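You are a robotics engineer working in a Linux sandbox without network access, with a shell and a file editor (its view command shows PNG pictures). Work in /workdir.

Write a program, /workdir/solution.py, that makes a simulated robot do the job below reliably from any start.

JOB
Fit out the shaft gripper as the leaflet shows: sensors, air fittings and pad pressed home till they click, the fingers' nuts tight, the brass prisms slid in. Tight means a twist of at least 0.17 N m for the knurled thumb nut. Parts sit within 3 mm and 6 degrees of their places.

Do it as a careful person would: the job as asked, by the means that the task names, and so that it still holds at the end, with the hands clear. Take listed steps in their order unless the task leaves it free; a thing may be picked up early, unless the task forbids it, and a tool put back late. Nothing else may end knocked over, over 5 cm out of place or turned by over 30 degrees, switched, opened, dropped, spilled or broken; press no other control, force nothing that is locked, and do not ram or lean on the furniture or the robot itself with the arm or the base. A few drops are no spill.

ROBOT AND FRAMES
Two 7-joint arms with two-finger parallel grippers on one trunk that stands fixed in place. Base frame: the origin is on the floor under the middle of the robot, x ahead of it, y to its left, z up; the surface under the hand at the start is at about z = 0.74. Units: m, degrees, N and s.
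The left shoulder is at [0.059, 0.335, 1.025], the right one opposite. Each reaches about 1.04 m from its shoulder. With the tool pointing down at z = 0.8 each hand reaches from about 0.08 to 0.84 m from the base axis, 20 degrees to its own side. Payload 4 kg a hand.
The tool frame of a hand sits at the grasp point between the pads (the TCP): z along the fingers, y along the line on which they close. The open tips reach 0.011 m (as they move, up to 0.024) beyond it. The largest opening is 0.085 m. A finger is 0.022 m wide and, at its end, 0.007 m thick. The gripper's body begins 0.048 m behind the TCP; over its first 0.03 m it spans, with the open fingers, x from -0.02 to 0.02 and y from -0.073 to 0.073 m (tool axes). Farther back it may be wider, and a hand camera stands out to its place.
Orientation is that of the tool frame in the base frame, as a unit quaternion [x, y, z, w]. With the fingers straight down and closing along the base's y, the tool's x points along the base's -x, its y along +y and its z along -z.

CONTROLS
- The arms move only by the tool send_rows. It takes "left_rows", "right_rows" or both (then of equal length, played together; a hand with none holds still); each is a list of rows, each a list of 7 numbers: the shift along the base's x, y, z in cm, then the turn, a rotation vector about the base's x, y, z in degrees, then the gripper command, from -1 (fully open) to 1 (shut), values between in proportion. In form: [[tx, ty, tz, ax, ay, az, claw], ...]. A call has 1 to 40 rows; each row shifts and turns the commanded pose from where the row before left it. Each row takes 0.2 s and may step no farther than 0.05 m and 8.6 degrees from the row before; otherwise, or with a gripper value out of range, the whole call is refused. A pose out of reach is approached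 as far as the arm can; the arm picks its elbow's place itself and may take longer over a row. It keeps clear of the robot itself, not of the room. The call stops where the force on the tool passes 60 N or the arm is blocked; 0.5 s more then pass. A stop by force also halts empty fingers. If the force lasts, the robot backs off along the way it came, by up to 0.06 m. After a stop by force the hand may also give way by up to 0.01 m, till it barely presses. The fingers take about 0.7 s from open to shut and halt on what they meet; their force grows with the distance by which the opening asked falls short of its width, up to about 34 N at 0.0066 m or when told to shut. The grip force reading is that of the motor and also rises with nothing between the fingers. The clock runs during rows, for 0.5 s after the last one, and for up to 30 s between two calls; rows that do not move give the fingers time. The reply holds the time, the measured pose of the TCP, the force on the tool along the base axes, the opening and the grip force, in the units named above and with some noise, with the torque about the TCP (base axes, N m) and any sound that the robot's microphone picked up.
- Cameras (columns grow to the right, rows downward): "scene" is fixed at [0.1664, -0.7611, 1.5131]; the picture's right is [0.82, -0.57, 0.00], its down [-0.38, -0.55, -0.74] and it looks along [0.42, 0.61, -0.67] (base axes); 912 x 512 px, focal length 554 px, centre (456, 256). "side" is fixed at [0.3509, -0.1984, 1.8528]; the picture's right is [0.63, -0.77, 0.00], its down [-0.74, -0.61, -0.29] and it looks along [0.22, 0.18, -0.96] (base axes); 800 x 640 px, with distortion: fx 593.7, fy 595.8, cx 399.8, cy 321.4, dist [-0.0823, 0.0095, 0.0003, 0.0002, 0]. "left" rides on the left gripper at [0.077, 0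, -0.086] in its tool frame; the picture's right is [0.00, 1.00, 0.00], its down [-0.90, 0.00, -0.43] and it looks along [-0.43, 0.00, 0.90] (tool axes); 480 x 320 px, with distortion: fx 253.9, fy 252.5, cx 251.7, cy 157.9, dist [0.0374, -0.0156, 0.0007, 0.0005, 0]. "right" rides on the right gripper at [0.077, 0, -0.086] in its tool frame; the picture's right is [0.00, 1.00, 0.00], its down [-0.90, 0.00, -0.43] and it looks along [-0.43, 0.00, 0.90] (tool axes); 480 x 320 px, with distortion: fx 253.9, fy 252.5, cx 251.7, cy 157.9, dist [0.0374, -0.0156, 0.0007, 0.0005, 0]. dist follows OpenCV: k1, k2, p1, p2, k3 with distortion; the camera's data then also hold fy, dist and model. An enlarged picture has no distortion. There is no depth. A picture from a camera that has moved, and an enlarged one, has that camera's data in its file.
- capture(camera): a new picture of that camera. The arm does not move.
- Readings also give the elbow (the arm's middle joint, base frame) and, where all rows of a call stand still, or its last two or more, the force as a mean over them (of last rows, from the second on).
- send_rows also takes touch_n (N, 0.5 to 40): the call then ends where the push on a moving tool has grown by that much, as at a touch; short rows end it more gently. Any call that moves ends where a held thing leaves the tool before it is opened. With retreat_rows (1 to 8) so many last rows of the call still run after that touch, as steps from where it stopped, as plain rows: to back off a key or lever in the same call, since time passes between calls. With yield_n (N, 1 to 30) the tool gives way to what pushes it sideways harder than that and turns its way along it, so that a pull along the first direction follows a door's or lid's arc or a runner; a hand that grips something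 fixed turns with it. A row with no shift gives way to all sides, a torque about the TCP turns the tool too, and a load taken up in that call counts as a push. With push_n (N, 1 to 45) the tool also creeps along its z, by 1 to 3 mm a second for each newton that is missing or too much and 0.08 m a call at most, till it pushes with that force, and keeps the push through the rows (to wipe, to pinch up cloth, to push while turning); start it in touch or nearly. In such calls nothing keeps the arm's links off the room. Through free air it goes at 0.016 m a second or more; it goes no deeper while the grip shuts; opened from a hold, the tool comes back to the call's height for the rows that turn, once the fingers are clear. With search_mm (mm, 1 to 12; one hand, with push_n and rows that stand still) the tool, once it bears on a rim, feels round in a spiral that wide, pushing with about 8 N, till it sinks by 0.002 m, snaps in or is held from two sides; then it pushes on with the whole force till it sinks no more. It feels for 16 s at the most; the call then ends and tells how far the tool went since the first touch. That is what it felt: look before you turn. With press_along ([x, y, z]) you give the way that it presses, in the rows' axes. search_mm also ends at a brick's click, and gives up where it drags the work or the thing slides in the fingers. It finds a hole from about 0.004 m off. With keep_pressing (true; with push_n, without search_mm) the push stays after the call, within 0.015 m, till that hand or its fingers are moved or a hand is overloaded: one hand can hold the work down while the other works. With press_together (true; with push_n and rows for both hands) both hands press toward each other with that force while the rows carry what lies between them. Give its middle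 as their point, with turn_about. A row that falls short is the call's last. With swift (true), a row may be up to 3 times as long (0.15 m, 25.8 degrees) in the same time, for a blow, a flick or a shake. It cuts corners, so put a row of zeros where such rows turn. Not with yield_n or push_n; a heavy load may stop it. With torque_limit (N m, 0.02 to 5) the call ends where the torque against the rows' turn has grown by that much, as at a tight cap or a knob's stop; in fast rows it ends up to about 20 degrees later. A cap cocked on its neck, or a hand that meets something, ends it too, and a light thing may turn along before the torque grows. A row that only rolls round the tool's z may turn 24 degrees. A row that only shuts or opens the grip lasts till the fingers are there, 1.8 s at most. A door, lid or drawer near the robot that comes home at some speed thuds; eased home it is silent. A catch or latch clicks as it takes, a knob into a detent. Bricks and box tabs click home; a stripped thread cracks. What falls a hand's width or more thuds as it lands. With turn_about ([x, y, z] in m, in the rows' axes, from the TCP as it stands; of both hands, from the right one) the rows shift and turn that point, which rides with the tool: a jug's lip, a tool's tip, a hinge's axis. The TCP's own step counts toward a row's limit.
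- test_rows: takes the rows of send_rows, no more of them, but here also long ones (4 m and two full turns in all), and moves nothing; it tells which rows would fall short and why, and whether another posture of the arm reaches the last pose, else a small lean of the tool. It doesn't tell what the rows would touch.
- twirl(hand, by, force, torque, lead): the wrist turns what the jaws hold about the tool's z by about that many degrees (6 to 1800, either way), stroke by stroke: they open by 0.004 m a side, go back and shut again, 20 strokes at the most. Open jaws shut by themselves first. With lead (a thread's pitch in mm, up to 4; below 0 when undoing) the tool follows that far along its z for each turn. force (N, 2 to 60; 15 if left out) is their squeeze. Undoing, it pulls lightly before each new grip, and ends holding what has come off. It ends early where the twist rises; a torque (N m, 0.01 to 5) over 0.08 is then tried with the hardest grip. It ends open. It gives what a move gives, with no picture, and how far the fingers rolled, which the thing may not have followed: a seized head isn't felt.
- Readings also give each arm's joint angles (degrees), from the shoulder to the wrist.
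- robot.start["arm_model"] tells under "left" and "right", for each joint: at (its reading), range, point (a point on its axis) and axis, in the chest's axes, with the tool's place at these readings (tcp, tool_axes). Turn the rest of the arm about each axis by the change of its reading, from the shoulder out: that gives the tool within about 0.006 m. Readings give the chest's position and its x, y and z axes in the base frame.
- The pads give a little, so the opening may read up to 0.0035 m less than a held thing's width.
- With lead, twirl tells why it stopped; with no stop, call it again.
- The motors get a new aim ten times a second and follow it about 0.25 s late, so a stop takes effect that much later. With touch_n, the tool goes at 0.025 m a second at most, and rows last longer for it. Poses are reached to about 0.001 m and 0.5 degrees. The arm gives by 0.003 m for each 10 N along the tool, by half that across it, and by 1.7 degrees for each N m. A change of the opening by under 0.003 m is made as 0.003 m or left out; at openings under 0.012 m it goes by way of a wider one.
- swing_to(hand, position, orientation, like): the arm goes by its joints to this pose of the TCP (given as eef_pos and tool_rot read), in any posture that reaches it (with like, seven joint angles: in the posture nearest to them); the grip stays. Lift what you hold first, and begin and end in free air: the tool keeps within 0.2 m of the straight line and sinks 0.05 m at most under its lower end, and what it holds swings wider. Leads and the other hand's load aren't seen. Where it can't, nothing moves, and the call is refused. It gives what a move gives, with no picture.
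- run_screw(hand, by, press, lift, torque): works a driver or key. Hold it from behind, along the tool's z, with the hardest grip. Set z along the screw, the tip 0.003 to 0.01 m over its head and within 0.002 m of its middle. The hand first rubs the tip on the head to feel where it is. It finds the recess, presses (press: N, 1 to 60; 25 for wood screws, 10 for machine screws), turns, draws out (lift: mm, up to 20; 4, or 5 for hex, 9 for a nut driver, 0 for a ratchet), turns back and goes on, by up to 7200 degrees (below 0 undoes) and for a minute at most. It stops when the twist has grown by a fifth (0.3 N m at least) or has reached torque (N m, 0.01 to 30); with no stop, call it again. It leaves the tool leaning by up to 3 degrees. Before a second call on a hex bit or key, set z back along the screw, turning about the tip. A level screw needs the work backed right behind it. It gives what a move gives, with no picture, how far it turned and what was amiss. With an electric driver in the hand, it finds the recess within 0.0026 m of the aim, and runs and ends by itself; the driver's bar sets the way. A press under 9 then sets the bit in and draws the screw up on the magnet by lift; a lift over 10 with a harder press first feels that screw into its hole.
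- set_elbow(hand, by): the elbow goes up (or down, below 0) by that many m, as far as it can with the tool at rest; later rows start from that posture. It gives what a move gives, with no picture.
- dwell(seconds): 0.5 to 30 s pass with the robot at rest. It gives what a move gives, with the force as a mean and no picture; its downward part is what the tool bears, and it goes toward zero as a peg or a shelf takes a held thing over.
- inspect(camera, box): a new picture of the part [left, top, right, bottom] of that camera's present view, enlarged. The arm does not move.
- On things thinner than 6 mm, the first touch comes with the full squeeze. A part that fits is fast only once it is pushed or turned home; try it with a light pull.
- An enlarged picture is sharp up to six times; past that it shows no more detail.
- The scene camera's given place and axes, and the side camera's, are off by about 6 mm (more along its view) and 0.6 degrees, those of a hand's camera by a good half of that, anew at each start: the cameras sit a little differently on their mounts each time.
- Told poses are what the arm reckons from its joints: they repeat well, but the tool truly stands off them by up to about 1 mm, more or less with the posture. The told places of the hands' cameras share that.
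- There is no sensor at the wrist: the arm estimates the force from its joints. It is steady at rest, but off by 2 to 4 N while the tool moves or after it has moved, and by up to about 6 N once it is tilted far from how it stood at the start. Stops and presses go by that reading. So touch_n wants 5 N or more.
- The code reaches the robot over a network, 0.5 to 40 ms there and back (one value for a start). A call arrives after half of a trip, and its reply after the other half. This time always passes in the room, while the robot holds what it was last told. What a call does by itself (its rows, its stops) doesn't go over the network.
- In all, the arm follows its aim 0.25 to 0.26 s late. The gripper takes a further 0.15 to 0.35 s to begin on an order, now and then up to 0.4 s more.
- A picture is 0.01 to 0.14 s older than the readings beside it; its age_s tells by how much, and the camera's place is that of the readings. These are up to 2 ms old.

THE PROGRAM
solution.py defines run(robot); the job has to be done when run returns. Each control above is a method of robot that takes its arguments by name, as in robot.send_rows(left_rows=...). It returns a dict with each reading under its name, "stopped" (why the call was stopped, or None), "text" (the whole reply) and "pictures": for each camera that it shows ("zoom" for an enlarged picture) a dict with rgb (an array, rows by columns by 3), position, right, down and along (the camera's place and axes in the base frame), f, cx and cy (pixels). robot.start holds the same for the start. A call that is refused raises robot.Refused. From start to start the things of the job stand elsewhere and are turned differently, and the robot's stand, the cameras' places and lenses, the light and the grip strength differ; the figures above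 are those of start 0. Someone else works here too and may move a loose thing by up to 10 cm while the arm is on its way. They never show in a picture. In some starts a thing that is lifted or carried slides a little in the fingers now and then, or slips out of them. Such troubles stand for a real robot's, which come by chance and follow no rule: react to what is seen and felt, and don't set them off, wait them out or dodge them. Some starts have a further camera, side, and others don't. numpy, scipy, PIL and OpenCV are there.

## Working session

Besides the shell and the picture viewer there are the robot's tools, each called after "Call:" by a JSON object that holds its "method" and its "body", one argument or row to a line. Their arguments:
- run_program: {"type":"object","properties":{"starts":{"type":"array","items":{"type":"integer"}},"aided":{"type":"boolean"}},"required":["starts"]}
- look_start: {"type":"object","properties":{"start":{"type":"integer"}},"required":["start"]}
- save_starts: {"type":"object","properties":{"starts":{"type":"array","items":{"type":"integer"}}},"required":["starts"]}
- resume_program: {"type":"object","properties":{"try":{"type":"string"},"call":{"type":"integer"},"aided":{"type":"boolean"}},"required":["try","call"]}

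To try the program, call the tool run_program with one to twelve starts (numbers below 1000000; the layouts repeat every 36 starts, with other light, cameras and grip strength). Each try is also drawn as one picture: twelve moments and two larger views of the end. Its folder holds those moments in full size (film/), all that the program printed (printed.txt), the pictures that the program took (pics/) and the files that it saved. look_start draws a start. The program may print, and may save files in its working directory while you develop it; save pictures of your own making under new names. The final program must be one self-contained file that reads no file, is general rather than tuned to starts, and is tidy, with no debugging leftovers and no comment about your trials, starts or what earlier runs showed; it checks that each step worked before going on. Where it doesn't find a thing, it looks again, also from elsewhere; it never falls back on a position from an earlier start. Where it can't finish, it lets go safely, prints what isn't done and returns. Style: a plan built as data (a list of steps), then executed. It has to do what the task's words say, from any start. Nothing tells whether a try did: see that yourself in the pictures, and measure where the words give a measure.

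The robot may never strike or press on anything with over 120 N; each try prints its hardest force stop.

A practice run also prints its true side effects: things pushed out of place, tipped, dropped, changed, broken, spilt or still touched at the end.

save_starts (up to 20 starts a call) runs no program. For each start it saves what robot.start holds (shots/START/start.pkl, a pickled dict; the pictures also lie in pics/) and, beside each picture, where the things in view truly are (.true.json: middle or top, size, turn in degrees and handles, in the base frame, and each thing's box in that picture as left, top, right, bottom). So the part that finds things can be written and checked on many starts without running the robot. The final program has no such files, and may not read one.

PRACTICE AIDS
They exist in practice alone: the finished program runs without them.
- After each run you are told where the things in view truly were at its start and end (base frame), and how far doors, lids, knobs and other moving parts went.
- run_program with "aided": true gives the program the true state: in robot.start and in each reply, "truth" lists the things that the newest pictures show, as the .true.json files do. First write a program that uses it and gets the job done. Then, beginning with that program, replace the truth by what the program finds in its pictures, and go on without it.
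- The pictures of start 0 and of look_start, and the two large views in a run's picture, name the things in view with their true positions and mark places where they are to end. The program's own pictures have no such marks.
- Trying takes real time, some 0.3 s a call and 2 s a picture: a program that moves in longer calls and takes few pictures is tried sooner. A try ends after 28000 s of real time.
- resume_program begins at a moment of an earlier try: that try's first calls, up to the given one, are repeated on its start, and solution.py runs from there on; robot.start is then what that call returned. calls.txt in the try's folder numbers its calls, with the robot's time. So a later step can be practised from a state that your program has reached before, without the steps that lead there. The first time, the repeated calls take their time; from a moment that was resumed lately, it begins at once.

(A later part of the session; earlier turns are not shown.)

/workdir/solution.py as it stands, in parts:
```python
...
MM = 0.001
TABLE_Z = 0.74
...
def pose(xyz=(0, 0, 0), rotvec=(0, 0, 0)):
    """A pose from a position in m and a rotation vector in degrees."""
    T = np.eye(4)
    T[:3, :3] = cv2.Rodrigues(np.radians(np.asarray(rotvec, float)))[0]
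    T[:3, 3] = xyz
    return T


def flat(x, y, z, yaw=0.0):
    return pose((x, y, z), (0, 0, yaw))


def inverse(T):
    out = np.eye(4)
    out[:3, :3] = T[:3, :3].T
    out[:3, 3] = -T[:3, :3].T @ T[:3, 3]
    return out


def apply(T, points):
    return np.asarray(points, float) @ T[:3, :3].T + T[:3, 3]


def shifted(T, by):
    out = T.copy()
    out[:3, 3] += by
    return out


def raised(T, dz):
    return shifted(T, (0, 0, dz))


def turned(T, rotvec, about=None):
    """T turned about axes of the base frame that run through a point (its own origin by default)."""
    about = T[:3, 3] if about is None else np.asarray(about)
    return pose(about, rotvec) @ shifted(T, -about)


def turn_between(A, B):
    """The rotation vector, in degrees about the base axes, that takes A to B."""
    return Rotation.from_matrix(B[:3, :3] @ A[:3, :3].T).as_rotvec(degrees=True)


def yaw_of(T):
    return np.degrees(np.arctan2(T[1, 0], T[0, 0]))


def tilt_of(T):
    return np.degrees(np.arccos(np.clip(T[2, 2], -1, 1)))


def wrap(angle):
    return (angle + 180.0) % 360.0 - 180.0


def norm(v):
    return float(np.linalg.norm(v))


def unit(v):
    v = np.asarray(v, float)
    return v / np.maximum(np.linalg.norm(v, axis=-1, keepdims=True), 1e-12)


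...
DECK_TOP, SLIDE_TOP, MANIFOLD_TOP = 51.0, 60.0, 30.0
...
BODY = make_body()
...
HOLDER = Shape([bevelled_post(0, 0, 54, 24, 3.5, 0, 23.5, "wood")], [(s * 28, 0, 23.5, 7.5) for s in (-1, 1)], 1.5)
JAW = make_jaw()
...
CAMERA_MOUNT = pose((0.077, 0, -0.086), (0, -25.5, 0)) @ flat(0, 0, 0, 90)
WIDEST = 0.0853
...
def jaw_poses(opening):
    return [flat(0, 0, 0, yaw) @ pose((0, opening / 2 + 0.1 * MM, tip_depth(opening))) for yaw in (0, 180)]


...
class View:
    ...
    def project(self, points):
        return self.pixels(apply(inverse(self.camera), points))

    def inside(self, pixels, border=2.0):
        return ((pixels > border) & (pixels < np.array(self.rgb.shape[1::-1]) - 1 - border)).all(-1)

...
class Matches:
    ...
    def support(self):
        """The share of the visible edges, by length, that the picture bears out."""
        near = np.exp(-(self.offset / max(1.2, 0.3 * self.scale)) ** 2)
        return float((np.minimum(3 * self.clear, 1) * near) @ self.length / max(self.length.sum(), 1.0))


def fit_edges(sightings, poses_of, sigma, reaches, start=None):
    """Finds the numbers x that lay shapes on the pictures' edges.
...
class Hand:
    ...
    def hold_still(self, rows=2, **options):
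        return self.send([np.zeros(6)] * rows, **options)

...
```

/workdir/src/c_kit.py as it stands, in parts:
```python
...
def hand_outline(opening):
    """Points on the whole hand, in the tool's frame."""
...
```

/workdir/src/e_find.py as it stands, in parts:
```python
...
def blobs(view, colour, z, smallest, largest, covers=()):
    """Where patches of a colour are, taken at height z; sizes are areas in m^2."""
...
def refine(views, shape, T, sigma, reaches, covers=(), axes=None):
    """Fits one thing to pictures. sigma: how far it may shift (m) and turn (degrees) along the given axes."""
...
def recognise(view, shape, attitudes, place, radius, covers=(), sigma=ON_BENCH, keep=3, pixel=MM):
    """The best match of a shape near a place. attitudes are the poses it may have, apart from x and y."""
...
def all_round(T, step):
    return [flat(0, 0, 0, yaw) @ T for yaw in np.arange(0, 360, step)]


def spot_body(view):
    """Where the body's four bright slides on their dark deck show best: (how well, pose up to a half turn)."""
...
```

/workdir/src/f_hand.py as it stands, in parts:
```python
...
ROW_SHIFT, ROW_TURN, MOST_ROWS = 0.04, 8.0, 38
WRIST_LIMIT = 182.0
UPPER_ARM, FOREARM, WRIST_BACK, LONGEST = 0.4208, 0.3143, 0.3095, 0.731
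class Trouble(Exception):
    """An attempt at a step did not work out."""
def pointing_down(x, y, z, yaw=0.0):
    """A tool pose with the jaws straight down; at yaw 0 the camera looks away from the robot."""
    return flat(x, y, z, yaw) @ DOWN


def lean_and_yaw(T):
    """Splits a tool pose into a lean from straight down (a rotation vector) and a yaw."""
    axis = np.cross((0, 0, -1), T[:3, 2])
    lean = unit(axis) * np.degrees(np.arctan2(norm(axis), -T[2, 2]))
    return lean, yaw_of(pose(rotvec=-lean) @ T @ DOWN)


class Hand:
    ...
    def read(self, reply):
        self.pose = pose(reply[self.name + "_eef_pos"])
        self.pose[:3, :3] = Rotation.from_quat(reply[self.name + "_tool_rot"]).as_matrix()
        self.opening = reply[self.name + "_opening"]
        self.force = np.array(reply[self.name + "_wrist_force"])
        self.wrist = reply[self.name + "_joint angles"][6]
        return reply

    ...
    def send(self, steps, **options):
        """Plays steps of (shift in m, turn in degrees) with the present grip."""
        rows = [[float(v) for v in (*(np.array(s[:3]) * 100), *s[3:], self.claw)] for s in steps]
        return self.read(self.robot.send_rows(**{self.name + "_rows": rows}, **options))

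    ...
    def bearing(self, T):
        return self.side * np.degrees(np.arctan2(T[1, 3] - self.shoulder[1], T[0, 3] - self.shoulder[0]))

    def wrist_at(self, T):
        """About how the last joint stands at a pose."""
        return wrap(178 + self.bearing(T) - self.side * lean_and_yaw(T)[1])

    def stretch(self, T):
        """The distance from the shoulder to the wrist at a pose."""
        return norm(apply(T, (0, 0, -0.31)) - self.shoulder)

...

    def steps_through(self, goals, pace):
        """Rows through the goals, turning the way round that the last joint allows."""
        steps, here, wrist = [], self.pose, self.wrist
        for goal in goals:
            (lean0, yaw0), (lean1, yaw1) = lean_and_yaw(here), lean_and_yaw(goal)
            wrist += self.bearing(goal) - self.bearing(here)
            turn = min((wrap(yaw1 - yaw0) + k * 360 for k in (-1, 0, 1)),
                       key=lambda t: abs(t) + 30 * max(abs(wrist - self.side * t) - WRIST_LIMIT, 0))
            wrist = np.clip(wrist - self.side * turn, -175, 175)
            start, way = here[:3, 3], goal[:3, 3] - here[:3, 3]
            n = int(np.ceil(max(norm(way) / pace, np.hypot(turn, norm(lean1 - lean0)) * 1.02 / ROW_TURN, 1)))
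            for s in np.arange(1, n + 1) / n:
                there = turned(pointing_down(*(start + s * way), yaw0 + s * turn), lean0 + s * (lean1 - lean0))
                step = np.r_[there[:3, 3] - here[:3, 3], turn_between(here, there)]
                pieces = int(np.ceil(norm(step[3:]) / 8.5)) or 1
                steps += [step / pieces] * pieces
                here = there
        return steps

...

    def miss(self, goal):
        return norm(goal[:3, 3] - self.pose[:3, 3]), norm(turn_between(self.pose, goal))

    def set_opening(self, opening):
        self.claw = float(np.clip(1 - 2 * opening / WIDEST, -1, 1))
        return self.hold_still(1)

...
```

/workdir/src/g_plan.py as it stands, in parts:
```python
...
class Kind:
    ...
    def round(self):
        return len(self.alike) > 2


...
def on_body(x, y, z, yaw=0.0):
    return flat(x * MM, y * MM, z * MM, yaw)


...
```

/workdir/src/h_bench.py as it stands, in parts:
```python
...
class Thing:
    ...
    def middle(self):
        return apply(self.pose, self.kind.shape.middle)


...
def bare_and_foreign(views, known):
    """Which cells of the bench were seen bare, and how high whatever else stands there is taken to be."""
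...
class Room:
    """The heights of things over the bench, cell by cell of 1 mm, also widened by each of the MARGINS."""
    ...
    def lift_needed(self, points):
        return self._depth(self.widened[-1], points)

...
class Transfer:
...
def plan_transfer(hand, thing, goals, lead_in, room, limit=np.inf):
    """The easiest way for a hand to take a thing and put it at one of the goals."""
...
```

```bash
cd /workdir && cat > src/i_look.py <<'E'


# ---------------------------------------------------------------- looking over the bench

STATIONS = [(0.42, 0.12, 1.06, 0), (0.68, 0.12, 1.02, 0), (0.68, 0.45, 1.02, 10), (0.40, 0.45, 1.06, 15)]
SURE = 0.62


class Workplace:
    """The two hands and what they have seen: the body, the loose parts and all that is in the way."""

    def __init__(self, robot):
        self.hands = [Hand(robot, name) for name in SIDES]
        self.body = None
        self.body_for = {}      # the body's pose as each arm reckons it
        self.holder = None
        self.loose, self.fitted, self.overviews = [], [], []
        self.bare, self.foreign = bare_and_foreign([], [])

    def standing(self, but=None):
        """All known things, as (shape, pose)."""
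        things = [(shape, T) for shape, T in ((BODY, self.body), (HOLDER, self.holder)) if T is not None]
        things += [(step.kind.shape, self.body @ step.seat) for step in self.fitted]
        return things + [(thing.kind.shape, thing.pose) for thing in self.loose if thing is not but]

    def room(self, but=None):
        return Room(self.foreign, self.standing(but))

    def stations(self, hand):
        return [pointing_down(x, y * hand.side, z, yaw * hand.side) for x, y, z, yaw in STATIONS]

    def park(self, hand):
        if hand.miss(self.stations(hand)[-1])[0] > 0.03:
            self.travel(hand, self.stations(hand)[-1])

    def use(self, hand):
        """Gets the other hand out of this one's way."""
        self.park(self.hands[hand is self.hands[0]])
        self.body = self.body_for.get(hand, self.body)

    def travel(self, hand, goal, load=()):
        """Goes up, across and down to a goal, high enough for the hand and the points of its load."""
        points = np.vstack([hand_outline(round(hand.opening, 3)), np.reshape(load, (-1, 3))])
        room, start = self.room(), hand.pose
        level = max(start[2, 3], goal[2, 3])
        for _ in range(3):
            ends = [hand.drawn_in(raised(T, level - T[2, 3])) for T in (start, goal)]
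            lift = 0.015 + max(room.lift_needed(apply(T, points)) for T in hand.path(ends, 0.015)[1])
            if lift < 0.002:
                break
            level += lift
        near = [raised(T, min(0.03, level - T[2, 3])) for T in (start, goal)]
        hand.move(hand.drawn_in(near[0]), *ends, hand.drawn_in(near[1]), goal)

    # -- the body and the cameras

    def find_body(self):
        for hand, station in [(h, None) for h in self.hands] + [(h, s) for h in self.hands for s in self.stations(h)]:
            if station is not None:
                self.use(hand)
                hand.move(station)
            view = hand.look()
            score, T = spot_body(view)
            found = max((refine([view], BODY, T @ flat(0, 0, 0, yaw), (0.01, 0.01, 0.004, 0.3, 0.3, 4), (6, 4, 3, 2, 1.5))
                         for yaw in (0, 180)), key=lambda f: f.score)
            if score > 0.4 and found.score > 0.6 and view.inside(view.project(apply(found.pose, BODY.corners))).all():
                self.body = flat(*found.pose[:2, 3], TABLE_Z, yaw_of(found.pose))
                return
        raise Trouble("the gripper's body was not found")

    def calibrate(self, hand):
        """Finds how a camera sits on its hand, and where the body is for that hand, from the jaws and the body."""
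        self.use(hand)
        of_body, of_jaws = [], []
        for yaw, opening in ((25, 0.06), (115, 0.025)):
            self.travel(hand, hand.viewpoint(apply(self.body, (0, 0, DECK_TOP * MM)), 0.17, yaw * hand.side))
            hand.set_opening(opening)
            of_body.append(hand.look(apply(self.body, BODY.corners), 0.01))
            of_jaws.append(hand.look(np.vstack([apply(hand.pose @ T, JAW.corners) for T in jaw_poses(opening)]), 0.01))
            of_jaws[-1].covers = []
        jaws = [(view, T) for view in of_jaws for T in jaw_poses(view.opening)]

        def error(x):
            return pose(x[:3], x[3:6])

        def body(x):
            return self.body @ pose(x[6:9], x[9:12])

        def jaws_in_camera(x):
            return [inverse(CAMERA_MOUNT @ error(x)) @ T for _, T in jaws]

        def all_in_camera(x):
            return jaws_in_camera(x) + [inverse(v.tool @ CAMERA_MOUNT @ error(x)) @ body(x) for v in of_body]

        sigma = [0.004] * 3 + [0.4] * 3 + [0.01, 0.01, 0.001, 0.05, 0.05, 1.0]
        sightings = [(view, JAW, ()) for view, _ in jaws]
        x, _ = fit_edges(sightings, jaws_in_camera, sigma, (10, 6, 4, 2, 1))
        x, matches = fit_edges(sightings + [(v, BODY, ()) for v in of_body], all_in_camera, sigma, (8, 5, 3, 2, 1, 0.6, 0.5), x)
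        print("CAL", hand.name, np.round(x * ([1000] * 3 + [1] * 3) * 2 if False else x * np.tile([1000] * 3 + [1] * 3, 2), 2), [round(m.support(), 2) for m in matches])
        hand.mount_error = error(x)
        self.body = self.body_for[hand] = flat(*body(x)[:3, 3], yaw_of(body(x)))

    # -- the loose parts

    def identify(self, hand, shape, place, attitudes, but=None):
        view = hand.look(place, 2 * shape.radius)
        return recognise(view, shape, attitudes, place, 0.9 * shape.radius, self.standing(but))

    def scan(self, hand):
        """Adds the parts that a hand sees from where it is."""
        view = hand.look()
        self.overviews.append(view)

        def places(colour, shape, patch):
            for place in blobs(view, colour, TABLE_Z + shape.middle[2], patch, 25 * patch, self.standing()):
                x, y, _ = apply(inverse(self.body), place)
                if abs(x) < 0.42 and abs(y) < 0.6 and view.inside(view.project(place), 20):
                    yield place

        for place in places("wood", HOLDER, 2e-3) if self.holder is None else ():
            found = self.identify(hand, HOLDER, place, all_round(flat(0, 0, TABLE_Z), 6)[:30])
            print("   holder", np.round(found.pose[:3, 3], 3), round(found.score, 2))
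            if found.score > SURE:
                self.holder = found.pose
                self.loose += [Thing(SENSORS, found.pose @ on_body(x, 0, 8)) for x in (-28, 28)]
                break
        for kind in (FINGERS, PRISMS, PADS, VALVES, SILENCERS, NUTS):
            for place in places(kind.colour, kind.shape, kind.patch):
                found = self.identify(hand, kind.shape, place, all_round(flat(0, 0, TABLE_Z), 360 if kind.round else 7.5))
                print("  ", kind.name, np.round(found.pose[:3, 3], 3), round(found.score, 2))
                thing = Thing(kind, found.pose, found.score)
                if found.score > SURE and all(norm(thing.middle - other.middle) > 0.015 for other in self.loose):
                    self.loose.append(thing)

    def survey(self):
        self.find_body()
        for hand in self.hands:
            self.calibrate(hand)
            hand.set_opening(WIDEST)
            for station in self.stations(hand):
                self.travel(hand, station)
                self.scan(hand)
        self.bare, self.foreign = bare_and_foreign(self.overviews, self.standing())
E
python - <<'E'
s=open('/workdir/src/f_hand.py').read()
a=s.index('    def steps_through('); b=s.index('    def miss(')
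s=s[:a]+'''    def drawn_in(self, T):
        """The pose, shifted toward the shoulder as far as it takes to be in reach."""
        to_wrist = apply(T, (0, 0, -WRIST_BACK)) - self.shoulder
        excess = norm(to_wrist[:2]) - np.sqrt(max(LONGEST ** 2 - to_wrist[2] ** 2, 0.01))
        return shifted(T, -max(excess, 0) * unit(to_wrist * (1, 1, 0)))

    def viewpoint(self, point, distance, yaw):
        """A pose that points at a point from a distance, leaning no more than the reach asks for."""
        T = pointing_down(*point[:2], point[2] + distance, yaw)
        axis = unit(np.cross(point - self.shoulder, (0, 0, 1)))
        leans = (turned(T, axis * lean, point) for lean in range(0, 60, 2))
        return next((L for L in leans if self.stretch(L) < LONGEST - 0.015), self.drawn_in(T))

    def path(self, goals, pace):
        """For each goal, the poses that lead to it, turning the way round that the last joint allows."""
        legs, here, wrist = [], self.pose, self.wrist
        for goal in goals:
            (lean0, yaw0), (lean1, yaw1) = lean_and_yaw(here), lean_and_yaw(goal)
            wrist += self.bearing(goal) - self.bearing(here)
            turn = min((wrap(yaw1 - yaw0) + k * 360 for k in (-1, 0, 1)),
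                       key=lambda t: abs(t) + 30 * max(abs(wrist - self.side * t) - WRIST_LIMIT, 0))
            wrist = np.clip(wrist - self.side * turn, -175, 175)
            start, way = here[:3, 3], goal[:3, 3] - here[:3, 3]
            n = int(np.ceil(max(norm(way) / pace, np.hypot(turn, norm(lean1 - lean0)) / ROW_TURN) - 1e-4))
            legs.append([turned(pointing_down(*(start + s * way), yaw0 + s * turn), lean0 + s * (lean1 - lean0))
                         for s in np.linspace(0, 1, n + 1)])
            here = goal
        return legs

    def steps_through(self, goals, pace):
        steps = []
        for leg in self.path(goals, pace):
            for here, there in zip(leg, leg[1:]):
                step = np.r_[there[:3, 3] - here[:3, 3], turn_between(here, there)]
                pieces = int(norm(step[3:]) / 8.5) + 1
                steps += [step / pieces] * pieces
        return steps

    def move(self, *goals, pace=ROW_SHIFT):
        steps = self.steps_through(goals, pace)
        while steps:
            now, steps = steps[:MOST_ROWS], steps[MOST_ROWS:]
            reply = self.send(now + ([] if steps else [np.zeros(6)] * 2))
            if reply["stopped"]:
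                raise Trouble(f"the {self.name} arm stopped: {reply['stopped']}")

'''+s[b:]
a=s.index('    def wrist_at('); b=s.index('    def stretch(')
s=s[:a]+s[b:]
s=s.replace("(0, 0, -0.31))","(0, 0, -WRIST_BACK))")
s=s.replace('''        return self.side * np.degrees(np.arctan2(T[1, 3] - self.shoulder[1], T[0, 3] - self.shoulder[0]))''','''        x, y, _ = apply(T, (0, 0, -WRIST_BACK)) - self.shoulder
        return self.side * np.degrees(np.arctan2(y, x))''')
open('/workdir/src/f_hand.py','w').write(s)
E
cat > dev/hook.py <<'E'

# ---- dev hooks
import pickle, time, traceback
np.set_printoptions(suppress=True,linewidth=200,precision=3)
LOG=[]
_look=Hand.look
def look(self,*a,**k):
    v=_look(self,*a,**k); v.n=len(LOG)
    LOG.append((self.name,dict(f=v.f,cx=v.centre[0]+.5,cy=v.centre[1]+.5),v.tool,v.opening,self.camera_in_tool)); return v
Hand.look=look
def dump(W):
    st=dict(body=W.body,body_for={h.name:b for h,b in W.body_for.items()},holder=W.holder,loose=[(t.kind.name,t.pose,t.score) for t in W.loose],
        fitted=[PLAN.index(s) for s in W.fitted],bare=W.bare,foreign=W.foreign,mount={h.name:h.mount_error for h in W.hands})
    pickle.dump((LOG,st),open('log.pkl','wb'))
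E
cat > dev/t2.py <<'E'
def run(robot):
    W=Workplace(robot)
    try:
        W.survey()
        for k in KINDS: print('FOUND',k.name,[round(t.score,2) for t in W.loose if t.kind is k])
    except Exception: traceback.print_exc(file=__import__('sys').stdout)
    dump(W); print(' '*3000)
E
cat src/[a-y]_*.py dev/hook.py dev/t2.py > solution.py; python -c "import solution"; ls runs/008_start1/pics | head -5
```

```text
000_left.json
000_left.png
000_right.json
000_right.png
000_scene.json
```

Call:
{"method": "run_program", "body": {
  "starts": [1,5,10,3]
}}

```text
start 1: the program ran to its end; ended at 102 s after 148 calls; force stops 0; side effects: none; picture: runs/009_start1/film.png
truly, at the start (base frame, m): gripper finger middle [0.493, 0.36, 0.776], turned -77.0 degrees; prism insert middle [0.437, -0.278, 0.758], turned 20.0 degrees; gripper finger middle [0.606, 0.349, 0.776], turned -155.0 degrees; prism insert middle [0.532, -0.3, 0.758], turned -18.0 degrees; gripper finger middle [0.469, 0.181, 0.776], turned -116.0 degrees; prism insert middle [0.541, -0.064, 0.758], turned 53.0 degrees; gripper finger middle [0.701, 0.525, 0.776], turned 102.0 degrees; prism insert middle [0.615, -0.034, 0.758], turned 90.0 degrees; knurled thumb nut middle [0.742, 0.453, 0.752], turned 162.0 degrees; knurled thumb nut middle [0.557, 0.472, 0.752], turned 29.0 degrees; knurled thumb nut middle [0.678, 0.426, 0.752], turned 40.0 degrees; knurled thumb nut middle [0.576, 0.413, 0.752], turned 125.0 degrees; proximity sensor middle [0.685, -0.091, 0.775], turned -81.0 degrees; throttle valve middle [0.537, -0.151, 0.758], turned -35.0 degrees; air silencer middle [0.35, -0.001, 0.76], turned 53.0 degrees; proximity sensor middle [0.693, -0.147, 0.775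], turned -81.0 degrees
truly, at the end (base frame, m): gripper finger middle [0.493, 0.36, 0.776], turned -77.0 degrees; prism insert middle [0.437, -0.278, 0.758], turned 20.0 degrees; gripper finger middle [0.606, 0.349, 0.776], turned -155.0 degrees; prism insert middle [0.532, -0.3, 0.758], turned -18.0 degrees; gripper finger middle [0.469, 0.181, 0.776], turned -116.0 degrees; prism insert middle [0.541, -0.064, 0.758], turned 53.0 degrees; gripper finger middle [0.701, 0.525, 0.776], turned 102.0 degrees; prism insert middle [0.615, -0.034, 0.758], turned 90.0 degrees; knurled thumb nut middle [0.742, 0.453, 0.752], turned 162.0 degrees; knurled thumb nut middle [0.557, 0.472, 0.752], turned 29.0 degrees; knurled thumb nut middle [0.678, 0.426, 0.752], turned 40.0 degrees; knurled thumb nut middle [0.576, 0.413, 0.752], turned 125.0 degrees; proximity sensor middle [0.685, -0.091, 0.775], turned -81.0 degrees; throttle valve middle [0.537, -0.151, 0.758], turned -35.0 degrees; air silencer middle [0.35, -0.001, 0.76], turned 53.0 degrees; proximity sensor middle [0.693, -0.147, 0.775], turned -81.0 degrees

start 5: the program ran to its end; ended at 82 s after 121 calls; force stops 0; side effects: none; picture: runs/009_start5/film.png
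truly, at the start (base frame, m): gripper finger middle [0.388, 0.338, 0.776], turned -104.0 degrees; prism insert middle [0.626, -0.162, 0.758], turned 172.0 degrees; gripper finger middle [0.675, 0.53, 0.776], turned 113.0 degrees; prism insert middle [0.424, 0.146, 0.758], turned 151.0 degrees; gripper finger middle [0.484, 0.237, 0.776], turned -96.0 degrees; prism insert middle [0.615, -0.22, 0.758], turned -105.0 degrees; gripper finger middle [0.492, 0.338, 0.776], turned 21.0 degrees; prism insert middle [0.601, -0.339, 0.758], turned -102.0 degrees; knurled thumb nut middle [0.58, 0.358, 0.752], turned -65.0 degrees; knurled thumb nut middle [0.327, 0.13, 0.752], turned 100.0 degrees; knurled thumb nut middle [0.638, 0.401, 0.752], turned -25.0 degrees; knurled thumb nut middle [0.653, 0.249, 0.752], turned 68.0 degrees; proximity sensor middle [0.741, -0.169, 0.775], turned -86.0 degrees; throttle valve middle [0.565, -0.164, 0.758], turned 35.0 degrees; air silencer middle [0.5, -0.13, 0.76], turned -95.0 degrees; proximity sensor middle [0.744, -0.225, 0.775], turned -86.0 degrees
truly, at the end (base frame, m): gripper finger middle [0.388, 0.338, 0.776], turned -104.0 degrees; prism insert middle [0.626, -0.162, 0.758], turned 172.0 degrees; gripper finger middle [0.675, 0.53, 0.776], turned 113.0 degrees; prism insert middle [0.424, 0.146, 0.758], turned 151.0 degrees; gripper finger middle [0.484, 0.237, 0.776], turned -96.0 degrees; prism insert middle [0.615, -0.22, 0.758], turned -105.0 degrees; gripper finger middle [0.492, 0.338, 0.776], turned 21.0 degrees; prism insert middle [0.601, -0.339, 0.758], turned -102.0 degrees; knurled thumb nut middle [0.58, 0.358, 0.752], turned -65.0 degrees; knurled thumb nut middle [0.327, 0.13, 0.752], turned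 100.0 degrees; knurled thumb nut middle [0.638, 0.401, 0.752], turned -25.0 degrees; knurled thumb nut middle [0.653, 0.249, 0.752], turned 68.0 degrees; proximity sensor middle [0.741, -0.169, 0.775], turned -86.0 degrees; throttle valve middle [0.565, -0.164, 0.758], turned 35.0 degrees; air silencer middle [0.5, -0.13, 0.76], turned -95.0 degrees; proximity sensor middle [0.744, -0.225, 0.775], turned -86.0 degrees

start 10: the program ran to its end; ended at 76 s after 118 calls; force stops 0; side effects: none; picture: runs/009_start10/film.png
truly, at the start (base frame, m): gripper finger middle [0.725, 0.149, 0.776], turned -9.0 degrees; prism insert middle [0.483, -0.176, 0.758], turned 46.0 degrees; gripper finger middle [0.524, 0.169, 0.776], turned -151.0 degrees; prism insert middle [0.726, -0.375, 0.758], turned -88.0 degrees; gripper finger middle [0.632, 0.232, 0.776], turned -149.0 degrees; prism insert middle [0.559, -0.328, 0.758], turned -98.0 degrees; gripper finger middle [0.433, 0.051, 0.776], turned 39.0 degrees; prism insert middle [0.381, -0.258, 0.758], turned -142.0 degrees; knurled thumb nut middle [0.566, 0.323, 0.752], turned -15.0 degrees; knurled thumb nut middle [0.651, -0.191, 0.752], turned -102.0 degrees; knurled thumb nut middle [0.718, 0.242, 0.752], turned -27.0 degrees; knurled thumb nut middle [0.499, 0.25, 0.752], turned -101.0 degrees; proximity sensor middle [0.757, -0.225, 0.775], turned -93.0 degrees; throttle valve middle [0.491, -0.098, 0.758], turned 116.0 degrees; air silencer middle [0.542, -0.21, 0.76], turned 65.0 degrees; proximity sensor middle [0.754, -0.281, 0.775], turned -93.0 degrees
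truly, at the end (base frame, m): gripper finger middle [0.725, 0.149, 0.776], turned -9.0 degrees; prism insert middle [0.483, -0.176, 0.758], turned 46.0 degrees; gripper finger middle [0.524, 0.169, 0.776], turned -151.0 degrees; prism insert middle [0.726, -0.375, 0.758], turned -88.0 degrees; gripper finger middle [0.632, 0.232, 0.776], turned -149.0 degrees; prism insert middle [0.559, -0.328, 0.758], turned -98.0 degrees; gripper finger middle [0.433, 0.051, 0.776], turned 39.0 degrees; prism insert middle [0.381, -0.258, 0.758], turned -142.0 degrees; knurled thumb nut middle [0.566, 0.323, 0.752], turned -15.0 degrees; knurled thumb nut middle [0.651, -0.191, 0.752], turned -102.0 degrees; knurled thumb nut middle [0.718, 0.242, 0.752], turned -27.0 degrees; knurled thumb nut middle [0.499, 0.25, 0.752], turned -101.0 degrees; proximity sensor middle [0.757, -0.225, 0.775], turned -93.0 degrees; throttle valve middle [0.491, -0.098, 0.758], turned 116.0 degrees; air silencer middle [0.542, -0.21, 0.76], turned 65.0 degrees; proximity sensor middle [0.754, -0.281, 0.775], turned -93.0 degrees

start 3: the program ran to its end; ended at 76 s after 98 calls; force stops 0; side effects: none; picture: runs/009_start3/film.png
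truly, at the start (base frame, m): gripper finger middle [0.478, 0.214, 0.776], turned 135.0 degrees; prism insert middle [0.517, -0.057, 0.758], turned -152.0 degrees; gripper finger middle [0.855, 0.352, 0.776], turned -74.0 degrees; prism insert middle [0.535, -0.308, 0.758], turned 158.0 degrees; gripper finger middle [0.658, 0.326, 0.776], turned -95.0 degrees; prism insert middle [0.521, 0.019, 0.758], turned 144.0 degrees; gripper finger middle [0.764, 0.604, 0.776], turned -14.0 degrees; prism insert middle [0.83, -0.304, 0.758], turned -38.0 degrees; knurled thumb nut middle [0.704, 0.433, 0.752], turned 83.0 degrees; knurled thumb nut middle [0.67, 0.532, 0.752], turned -12.0 degrees; knurled thumb nut middle [0.938, 0.403, 0.752], turned 174.0 degrees; knurled thumb nut middle [0.779, 0.305, 0.752], turned -176.0 degrees; proximity sensor middle [0.733, -0.111, 0.775], turned -112.0 degrees; throttle valve middle [0.57, 0.257, 0.758], turned -21.0 degrees; air silencer middle [0.718, -0.041, 0.76], turned -65.0 degrees; proximity sensor middle [0.713, -0.163, 0.775], turned -112.0 degrees
truly, at the end (base frame, m): gripper finger middle [0.478, 0.214, 0.776], turned 135.0 degrees; prism insert middle [0.517, -0.057, 0.758], turned -152.0 degrees; gripper finger middle [0.855, 0.352, 0.776], turned -74.0 degrees; prism insert middle [0.535, -0.308, 0.758], turned 158.0 degrees; gripper finger middle [0.658, 0.326, 0.776], turned -95.0 degrees; prism insert middle [0.521, 0.019, 0.758], turned 144.0 degrees; gripper finger middle [0.764, 0.604, 0.776], turned -14.0 degrees; prism insert middle [0.83, -0.304, 0.758], turned -38.0 degrees; knurled thumb nut middle [0.704, 0.433, 0.752], turned 83.0 degrees; knurled thumb nut middle [0.67, 0.532, 0.752],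 turned -12.0 degrees; knurled thumb nut middle [0.938, 0.403, 0.752], turned 174.0 degrees; knurled thumb nut middle [0.779, 0.305, 0.752], turned -176.0 degrees; proximity sensor middle [0.733, -0.111, 0.775], turned -112.0 degrees; throttle valve middle [0.57, 0.257, 0.758], turned -21.0 degrees; air silencer middle [0.718, -0.041, 0.76], turned -65.0 degrees; proximity sensor middle [0.713, -0.163, 0.775], turned -112.0 degrees
```

```bash
cd /workdir/runs; for s in 1 5 10 3; do echo == $s; grep -v '^  ' 009_start$s/printed.txt | cut -c1-200; done; grep '^  [a-z ]' 009_start1/printed.txt | cut -c1-60 | grep -v '^ *$' | awk '$NF>0.5' ; ls 009_start1/pics | sed -n 8,14p
```

```text
== 1
CAL left [-0.08 -0.88 -1.08  0.1  -0.26  0.34 -1.84 -2.23 -0.3   0.   -0.01 -0.42] [0.8, 0.77, 0.76, 0.78, 0.76, 0.8]
CAL right [ 4.08  2.22 -6.94 -0.39 -0.08  0.21 -0.51 -0.63  0.17 -0.01 -0.03 -0.09] [0.77, 0.75, 0.75, 0.79, 0.71, 0.8]
FOUND pad [0.81]
FOUND sensor [1.0, 1.0]
FOUND throttle valve [0.8, 0.78]
FOUND silencer [0.88, 0.83]
FOUND finger [0.77, 0.84, 0.81, 0.73]
FOUND thumb nut [0.74, 0.75, 0.73, 0.75]
FOUND prism [0.82, 0.84, 0.87, 0.8]
== 5
CAL left [-1.   -0.15 -1.56 -0.24 -0.1  -0.05  1.08 -2.21 -0.28  0.   -0.01  0.06] [0.77, 0.75, 0.68, 0.69, 0.71, 0.77]
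CAL right [ 3.26  1.48 -4.01 -0.1   0.12  0.18  0.06 -0.38 -0.14  0.03  0.   -0.01] [0.66, 0.77, 0.75, 0.77, 0.78, 0.82]
FOUND pad [0.8]
FOUND sensor [1.0, 1.0]
FOUND throttle valve [0.79, 0.77]
FOUND silencer [0.82, 0.82]
FOUND finger [0.78, 0.75, 0.7, 0.81]
FOUND thumb nut [0.91, 0.72, 0.73, 0.71]
FOUND prism [0.75, 0.67, 0.71, 0.87]
== 10
CAL left [-1.93  2.09 -2.42  0.04  0.03  0.36 -0.94 -2.81  0.05  0.05  0.01 -0.02] [0.78, 0.77, 0.73, 0.76, 0.72, 0.74]
CAL right [-4.27 -1.99  3.59 -0.01  0.01 -0.11  0.17 -1.29  0.12  0.04 -0.03 -0.03] [0.78, 0.81, 0.78, 0.79, 0.78, 0.8]
FOUND pad [0.87]
FOUND sensor [1.0, 1.0]
FOUND throttle valve [0.75, 0.78]
FOUND silencer [0.81, 0.86]
FOUND finger [0.72, 0.8, 0.74]
FOUND thumb nut [0.71, 0.68, 0.73, 0.65]
FOUND prism [0.75, 0.88, 0.86, 0.88]
== 3
CAL left [ 1.55  0.65  1.24  0.2  -0.04  0.16  0.71 -0.2  -0.51 -0.    0.03 -0.31] [0.8, 0.8, 0.71, 0.8, 0.76, 0.79]
CAL right [ 4.61  0.93  0.56 -0.21 -0.16  0.33  0.61  0.04  0.3   0.02 -0.06 -0.1 ] [0.8, 0.82, 0.75, 0.8, 0.68, 0.83]
FOUND pad [0.8]
FOUND sensor [1.0, 1.0]
FOUND throttle valve [0.79, 0.77]
FOUND silencer [0.81, 0.84]
FOUND finger [0.87, 0.82, 0.83, 0.72]
FOUND thumb nut [0.75, 0.77, 0.69, 0.82]
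FOUND prism [0.78, 0.79, 0.84, 0.72]
   finger [0.469 0.181 0.74 ] 0.77
   finger [0.493 0.36  0.74 ] 0.84
   finger [0.701 0.525 0.74 ] 0.81
   finger [0.607 0.349 0.74 ] 0.73
   prism [ 0.542 -0.065  0.74 ] 0.82
   prism [ 0.615 -0.034  0.74 ] 0.84
   pad [ 0.772 -0.078  0.74 ] 0.81
   throttle valve [ 0.671 -0.204  0.74 ] 0.8
   throttle valve [ 0.537 -0.152  0.74 ] 0.78
   silencer [ 0.35  -0.001  0.74 ] 0.88
   thumb nut [0.558 0.471 0.74 ] 0.74
   thumb nut [0.678 0.426 0.74 ] 0.75
   thumb nut [0.577 0.413 0.74 ] 0.73
   thumb nut [0.743 0.453 0.74 ] 0.75
   holder [ 0.69  -0.119  0.74 ] 0.75
   finger [0.594 0.029 0.74 ] 0.6
   silencer [ 0.774 -0.215  0.739] 0.83
   prism [ 0.534 -0.3    0.74 ] 0.87
   prism [ 0.438 -0.279  0.74 ] 0.8
000_side.png
001_zoom.json
001_zoom.png
002_zoom.json
002_zoom.png
006_zoom.json
006_zoom.png
```

```bash
cd /workdir && cat > dev/t3.py <<'E'
def delta(A,B): 
    D=inverse(A)@B; return np.round(np.r_[D[:3,3]*1000,Rotation.from_matrix(D[:3,:3]).as_rotvec(degrees=True)],2)
def say(tag,h,r):
    extra=[l for l in r['text'].split('\n') if not l.startswith(('left','right','chest','time_s'))]
    print('  ',tag,r['time_s'],'z',round((h.pose[2,3]-.74)*1000,1),'F',h.force,'T',r[h.name+'_ft_torque'],'w',h.opening,'g',r[h.name+'_gripper_force'],'stop:',r['stopped'],'|',extra,[k for k in r if k not in KEYS])
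def fit(W,step):
    kind=step.kind; shape=kind.shape; best=Transfer(np.inf)
    for th in [t for t in W.loose if t.kind is kind]:
        room=W.room(th)
        for h in W.hands:
            p=plan_transfer(h,th,[W.body_for[h]@step.seat@a for a in kind.alike],kind.lead_in*MM,room,best.cost)
            if p.hand: best=p
    print(kind.name,step.place,best.cost)
    if not best.hand: return
    h,th,g=best.hand,best.thing,best.grasp
    print('  ',h.name,'lean',round(180-tilt_of(g.tool)),'w',g.width)
    W.use(h); h.set_opening(g.width+PICK_GAP)
    W.travel(h,raised(best.start@g.tool,LOOK_HEIGHT))
    v=h.look(apply(best.start,shape.corners),.008); f=refine([v],shape,best.start,ON_BENCH,(3,2,1,.6,.4),W.standing(th))
    print('   pre',v.n,round(f.score,2),delta(best.start,f.pose))
    if f.score<.5: W.loose.remove(th); return
    T=f.pose@g.tool; h.move(raised(T,.04),raised(T,.01),T,pace=.015)
    v=h.look(apply(f.pose,shape.corners),.005); f2=refine([v],shape,f.pose,(.003,.003,.0001,.01,.01,3),(2,1,.6,.4,.3),W.standing(th))
    print('   down',v.n,round(f2.score,2),delta(f.pose,f2.pose),'miss',delta(T,h.pose))
    say('shut',h,h.set_opening(0)); say('shut2',h,h.hold_still())
    held=inverse(h.pose)@f2.pose
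    def inhand(tag):
        v=h.look(apply(h.pose@held,shape.corners),.005); f=refine([v],shape,h.pose@held,(.002,.001,.002,1,3,1),(2,1,.6,.4,.3),W.standing(th),h.pose)
        print('  ',tag,v.n,round(f.score,2),delta(h.pose@held,f.pose)); return inverse(h.pose)@f.pose
    h0=inhand('shut'); W.loose.remove(th)
    lead=kind.lead_in*MM
    W.travel(h,raised(best.goal,lead+.005)@inverse(held),apply(held,shape.samples[:,:3]))
    h1=inhand('hover')
    held[1,3]-=apply(held,apply(g.tool,(0,0,0)))[1]
    held=h1@inverse(h0)@held
    v=h.look(best.goal[:3,3],.045); fb=refine([v],BODY,W.body,(.001,.001,.0002,.05,.05,.2),(1.5,1,.6,.4),W.standing()[1:]+[(shape,h.pose@held)])
    goal=fb.pose@inverse(W.body)@best.goal
    print('   body',v.n,round(fb.score,2),delta(best.goal,goal))
    T=goal@inverse(held); h.move(raised(T,lead+.003)); print('   miss',delta(raised(T,lead+.003),h.pose),'seat z',round((T[2,3]-.74)*1000,1),h.force)
    say('in',h,h.send(h.steps_through([raised(T,lead+.002),raised(T,-.003)],.003),touch_n=6))
    print('   at',delta(goal,h.pose@held))
    if kind.fastening=='click':
        say('push',h,h.hold_still(8,push_n=28,press_along=[0,0,-1])); say('after',h,h.hold_still())
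    if kind.fastening=='screw':
        for i in range(3):
            r=h.read(W.hands[0].robot.twirl(hand=h.name,by=1080,force=15,torque=.25,lead=1.0)); say('twirl',h,r)
            if 'twist' in r['text']: break
    else: inhand('seated')
    say('open',h,h.set_opening(g.width+RELEASE_GAP))
    h.move(h.drawn_in(raised(h.pose,.035)))
    v=h.look(apply(goal,shape.corners),.012); f=refine([v],shape,goal,(.0005,.0005,.004,1,1,1),(4,2,1,.6,.4),W.standing())
    print('   check',v.n,round(f.score,2),delta(goal,f.pose)); W.fitted.append(step)
def run(robot):
    global KEYS; KEYS=set(robot.start)
    W=Workplace(robot)
    try:
        W.survey()
        for k in KINDS: print('FOUND',k.name,[round(t.score,2) for t in W.loose if t.kind is k])
        for step in PLAN:
            try: fit(W,step)
            except Trouble as e: print('TROUBLE',e)
    except Exception: traceback.print_exc(file=__import__('sys').stdout)
    dump(W); print(' '*3000)
E
cat src/[a-y]_*.py dev/hook.py dev/t3.py > solution.py; python -c "import solution"
```

```text
(no output)
```

Call:
{"method": "run_program", "body": {
  "starts": [1]
}}

```text
start 1: the program ran to its end; ended at 576 s after 438 calls; force stops 0; side effects: none; picture: runs/010_start1/film.png
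truly, at the start (base frame, m): gripper finger middle [0.493, 0.36, 0.776], turned -77.0 degrees; prism insert middle [0.437, -0.278, 0.758], turned 20.0 degrees; gripper finger middle [0.606, 0.349, 0.776], turned -155.0 degrees; prism insert middle [0.532, -0.3, 0.758], turned -18.0 degrees; gripper finger middle [0.469, 0.181, 0.776], turned -116.0 degrees; prism insert middle [0.541, -0.064, 0.758], turned 53.0 degrees; gripper finger middle [0.701, 0.525, 0.776], turned 102.0 degrees; prism insert middle [0.615, -0.034, 0.758], turned 90.0 degrees; knurled thumb nut middle [0.742, 0.453, 0.752], turned 162.0 degrees; knurled thumb nut middle [0.557, 0.472, 0.752], turned 29.0 degrees; knurled thumb nut middle [0.678, 0.426, 0.752], turned 40.0 degrees; knurled thumb nut middle [0.576, 0.413, 0.752], turned 125.0 degrees; proximity sensor middle [0.685, -0.091, 0.775], turned -81.0 degrees; throttle valve middle [0.537, -0.151, 0.758], turned -35.0 degrees; air silencer middle [0.35, -0.001, 0.76], turned 53.0 degrees; proximity sensor middle [0.693, -0.147, 0.775], turned -81.0 degrees
truly, at the end (base frame, m): gripper finger middle [0.488, 0.117, 0.78], turned -119.0 degrees; prism insert middle [0.618, 0.127, 0.808], turned -149.0 degrees; gripper finger middle [0.616, 0.369, 0.776], turned -176.0 degrees; prism insert middle [0.625, 0.087, 0.807], turned 76.0 degrees; gripper finger middle [0.762, 0.171, 0.776], turned 172.0 degrees; prism insert middle [0.697, 0.18, 0.758], turned 18.0 degrees; gripper finger middle [0.741, 0.045, 0.755], turned 122.0 degrees; prism insert middle [0.615, -0.045, 0.758], turned 92.0 degrees; knurled thumb nut middle [0.633, 0.167, 0.813], turned -43.0 degrees; knurled thumb nut middle [0.558, 0.002, 0.804], turned 13.0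 degrees; knurled thumb nut middle [0.648, 0.108, 0.804], turned -142.0 degrees; knurled thumb nut middle [0.576, 0.413, 0.752], turned 125.0 degrees; proximity sensor middle [0.613, 0.172, 0.823], turned -60.0 degrees; throttle valve middle [0.524, 0.16, 0.788], turned -20.0 degrees; air silencer middle [0.392, 0.286, 0.749], turned -174.0 degrees; proximity sensor middle [0.578, 0.053, 0.823], turned 17.0 degrees
```

```bash
cd /workdir/runs; sed -n '/FOUND prism/,$p' 010_start1/printed.txt | grep -v '^ *$' | tr -s ' ' | cut -c1-420 | head -64
```

```text
FOUND prism [0.83, 0.83, 0.88, 0.81]
pad on the middle pin 6.297626425443767
 right lean 10 w 0.024
 pre 113 0.83 [ 1.9 -1.77 -0.22 -0. -0. -0.05]
 down 114 0.88 [ 0.09 0.08 0.25 -0. -0. -0.01] miss [ 0.17 -0.08 -0.18 -0.19 0.05 -0.09]
 shut 103.7 z 35.1 F [0.1 0. 0.6] T [-0.07, 0.04, -0.03] w 0.024 g 33.4 stop: None | [] ['left_mean force', 'right_mean force', "right joints allow a turn about the tool's z of"]
 shut2 104.6 z 35.1 F [ 0.3 -0.1 0.6] T [-0.04, 0.08, -0.04] w 0.024 g 32.9 stop: None | [] ['left_mean force', 'right_mean force', "right joints allow a turn about the tool's z of"]
 shut 115 0.87 [ 0. 0.01 0.28 0.01 -0.13 -0. ]
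 hover 116 0.9 [-0.05 -0.1 0.33 -0.16 -0.07 -0. ]
 body 117 0.69 [-0.28 -0.02 -0.05 -0.03 -0.06 -0.02]
 miss [ 0.15 -0.23 -0.32 0.07 0.27 0.06] seat z 86.1 [ 0.9 -0.9 0.8]
 in 110.9 z 98.8 F [-0.3 -0.3 1.4] T [0.06, 0.03, -0.05] w 0.024 g 33.1 stop: stopped in row 5 (right hand): the force on the tool changed by as much as was asked; the commanded pose now lies on the row's line, as far along as the tool got | ["stopped in row 5 (right hand): the force on the tool changed by as much as was asked; the commanded pose now lies on the row's line, as far along as the tool got"] ["right join
 at [ 0.32 0.24 12.74 -0.14 -0.19 0.06]
 push 113.1 z 91.7 F [-8.8 -7.2 27.7] T [0.02, 0.22, -0.11] w 0.0237 g 32.6 stop: None | [] ['left_mean force', 'right_mean force', "right joints allow a turn about the tool's z of"]
 after 114.0 z 91.6 F [-8.8 -7.5 27.6] T [0.06, 0.23, -0.11] w 0.0237 g 32.2 stop: None | [] ['left_mean force', 'right_mean force', "right joints allow a turn about the tool's z of"]
 seated 118 0.89 [ 2.91 -0.05 2.48 -0.52 -8.64 -0.08]
 open 116.2 z 91.5 F [-0.5 -1.2 1.6] T [0.17, 0.01, -0.07] w 0.0294 g 0.1 stop: None | [] ['left_mean force', 'right_mean force', "right joints allow a turn about the tool's z of"]
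 check 119 0.9 [ 0.31 0.11 2.72 -0.08 -0.07 0. ]
sensor in the left socket 8.670831050309806
 left lean 10 w 0.012
 pre 120 0.93 [-0.45 0.74 0.11 -0. 0. 0.02]
 down 121 0.87 [-0.12 0.1 0.13 -0. 0. -0. ] miss [ 0.05 0.67 -0.5 0.38 0.01 -0.3 ]
 shut 133.4 z 65.2 F [-0.6 0.4 0.1] T [-0.22, -0.13, -0.04] w 0.0122 g 32.6 stop: None | [] ['left_mean force', 'right_mean force', "left joints allow a turn about the tool's z of"]
 shut2 134.3 z 65.2 F [-0.8 0.5 0.1] T [-0.23, -0.15, -0.04] w 0.0122 g 32.6 stop: None | [] ['left_mean force', 'right_mean force', "left joints allow a turn about the tool's z of"]
 shut 122 0.82 [-1.01 -0.09 0.59 -0.79 0.93 0. ]
 hover 123 0.38 [-4.49 0.44 1.36 0.06 5.35 -0.03]
 body 124 0.81 [-0.72 0.36 0.38 -0.05 -0.02 -0.01]
 miss [-0.21 -0.43 -0.03 0.18 0.26 -0.09] seat z 109.1 [ 0.9 -0.2 0.4]
 in 140.5 z 129.5 F [-1.2 0.1 0.5] T [0.04, -0.1, 0.04] w 0.0122 g 32.3 stop: stopped in row 5 (left hand): the force on the tool changed by as much as was asked; the commanded pose now lies on the row's line, as far along as the tool got | ["stopped in row 5 (left hand): the force on the tool changed by as much as was asked; the commanded pose now lies on the row's line, as far along as the tool got"] ["left joints 
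 at [-0.01 0.38 20.41 0.11 -0.17 0.09]
 push 142.6 z 109.1 F [-6.9 3.7 22.2] T [-0.17, 0.02, 0.05] w 0.0122 g 32.6 stop: None | ['heard: snap'] ['left_mean force', 'right_mean force', "left joints allow a turn about the tool's z of", 'heard']
 after 143.5 z 109.1 F [-6.7 3.9 22.2] T [-0.2, 0.05, 0.03] w 0.0122 g 32.6 stop: None | [] ['left_mean force', 'right_mean force', "left joints allow a turn about the tool's z of"]
 seated 125 0.28 [ 6.95 -0.5 2.02 -0.72 -9.39 0.12]
 open 145.4 z 108.0 F [-0.4 0.2 -0.4] T [-0.04, -0.03, -0.06] w 0.0179 g 0.0 stop: None | [] ['left_mean force', 'right_mean force', "left joints allow a turn about the tool's z of"]
 check 126 0.59 [-2.69 -0.22 4.24 0.02 2.97 -0. ]
sensor in the right socket 6.240735584106335
 right lean 5 w 0.012
 pre 127 0.87 [-0.55 1.48 0.05 -0. 0. 0.02]
 down 128 0.83 [-0.03 0.42 0.07 -0. 0. 0. ] miss [-0.16 0.02 -0.61 0.05 -0.1 0.04]
 shut 165.2 z 65.0 F [ 0.7 -0.8 0.9] T [0.19, 0.06, 0.02] w 0.0122 g 32.9 stop: None | [] ['left_mean force', 'right_mean force', "right joints allow a turn about the tool's z of"]
 shut2 166.1 z 65.1 F [ 0.8 -0.9 0.9] T [0.22, 0.07, 0.03] w 0.0122 g 33.0 stop: None | [] ['left_mean force', 'right_mean force', "right joints allow a turn about the tool's z of"]
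 shut 129 0.69 [-1.68 -0.22 0.5 0.41 1.34 -0. ]
 hover 130 0.36 [-0.37 -0.42 0.88 0.18 -0.53 -0. ]
 body 131 0.78 [-0.31 -0.19 0.19 -0.04 -0.05 -0.12]
 miss [-0.48 0.05 -0.19 -0.09 -0.02 -0.2 ] seat z 109.1 [-0.8 -0.2 0.7]
 in 173.8 z 129.0 F [-1.2 0.1 1. ] T [-0.08, -0.21, -0.08] w 0.0122 g 33.1 stop: stopped in row 5 (right hand): the force on the tool changed by as much as was asked; the commanded pose now lies on the row's line, as far along as the tool got | ["stopped in row 5 (right hand): the force on the tool changed by as much as was asked; the commanded pose now lies on the row's line, as far along as the tool got"] ["right j
 at [ 1.03 -0.24 19.92 -0. -0.23 -0.32]
 push 175.9 z 107.6 F [-5.6 -3.6 20.1] T [0.04, -0.05, -0.06] w 0.0122 g 32.5 stop: None | ['heard: snap'] ['left_mean force', 'right_mean force', "right joints allow a turn about the tool's z of", 'heard']
 after 176.8 z 107.6 F [-4.8 -2.4 19.2] T [-0.06, -0.01, -0.03] w 0.0122 g 32.4 stop: None | [] ['left_mean force', 'right_mean force', "right joints allow a turn about the tool's z of"]
 seated 132 0.27 [ 3.25 0.17 0.96 0.01 -4.53 -0.02]
 open 179.2 z 107.5 F [-0.5 0.7 -0.4] T [-0.08, 0.06, 0.05] w 0.0179 g 0.1 stop: None | [] ['left_mean force', 'right_mean force', "right joints allow a turn about the tool's z of"]
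 check 133 0.61 [-0.72 0.16 3. -0.11 1.39 0. ]
throttle valve on the inner left nipple 0.08543164470836777
 left lean 0 w 0.019
 pre 134 0.87 [ 2.16 0.24 -0.02 -0. -0. -0.03]
 down 135 0.87 [ 0.05 -0.04 0.08 -0. -0. -0.01] miss [-0.02 -0.54 0.05 -0.12 -0.2 0.1 ]
 shut 196.3 z 33.4 F [-0.8 0.9 1.1] T [-0.04, -0.1, 0.0] w 0.0189 g 33.4 stop: None | [] ['left_mean force', 'right_mean force', "left joints allow a turn about the tool's z of"]
 shut2 197.3 z 33.4 F [-0.5 0.6 0.9] T [-0.01, -0.08, 0.0] w 0.0189 g 33.1 stop: None | [] ['left_mean force', 'right_mean force', "left joints allow a turn about the tool's z of"]
 shut 136 0.81 [ 0. -0.51 0.08 0.01 -0.03 0. ]
 hover 137 0.77 [-0.07 -0.47 0.35 0.06 -0.24 0. ]
 body 138 0.82 [-0.57 -0.14 0.56 0.05 -0.15 0.07]
 miss [-0.18 0.12 0.19 0.21 0.15 -0.01] seat z 63.8 [-1.1 0.5 0.6]
 in 203.4 z 72.5 F [-0.8 -0.4 -0.7] T [-0.01, -0.06, -0.15] w 0.0189 g 33.2 stop: stopped in row 5 (left hand): the force on the tool changed by as much as was asked; the commanded pose now lies on the row's line, as far along as the tool got | ["stopped in row 5 (left hand): the force on the tool changed by as much as was asked; the commanded pose now lies on the row's line, as far along as the tool got"] ["left joi
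 at [ 0.31 0.16 8.71 0.21 -0.1 0.01]
```

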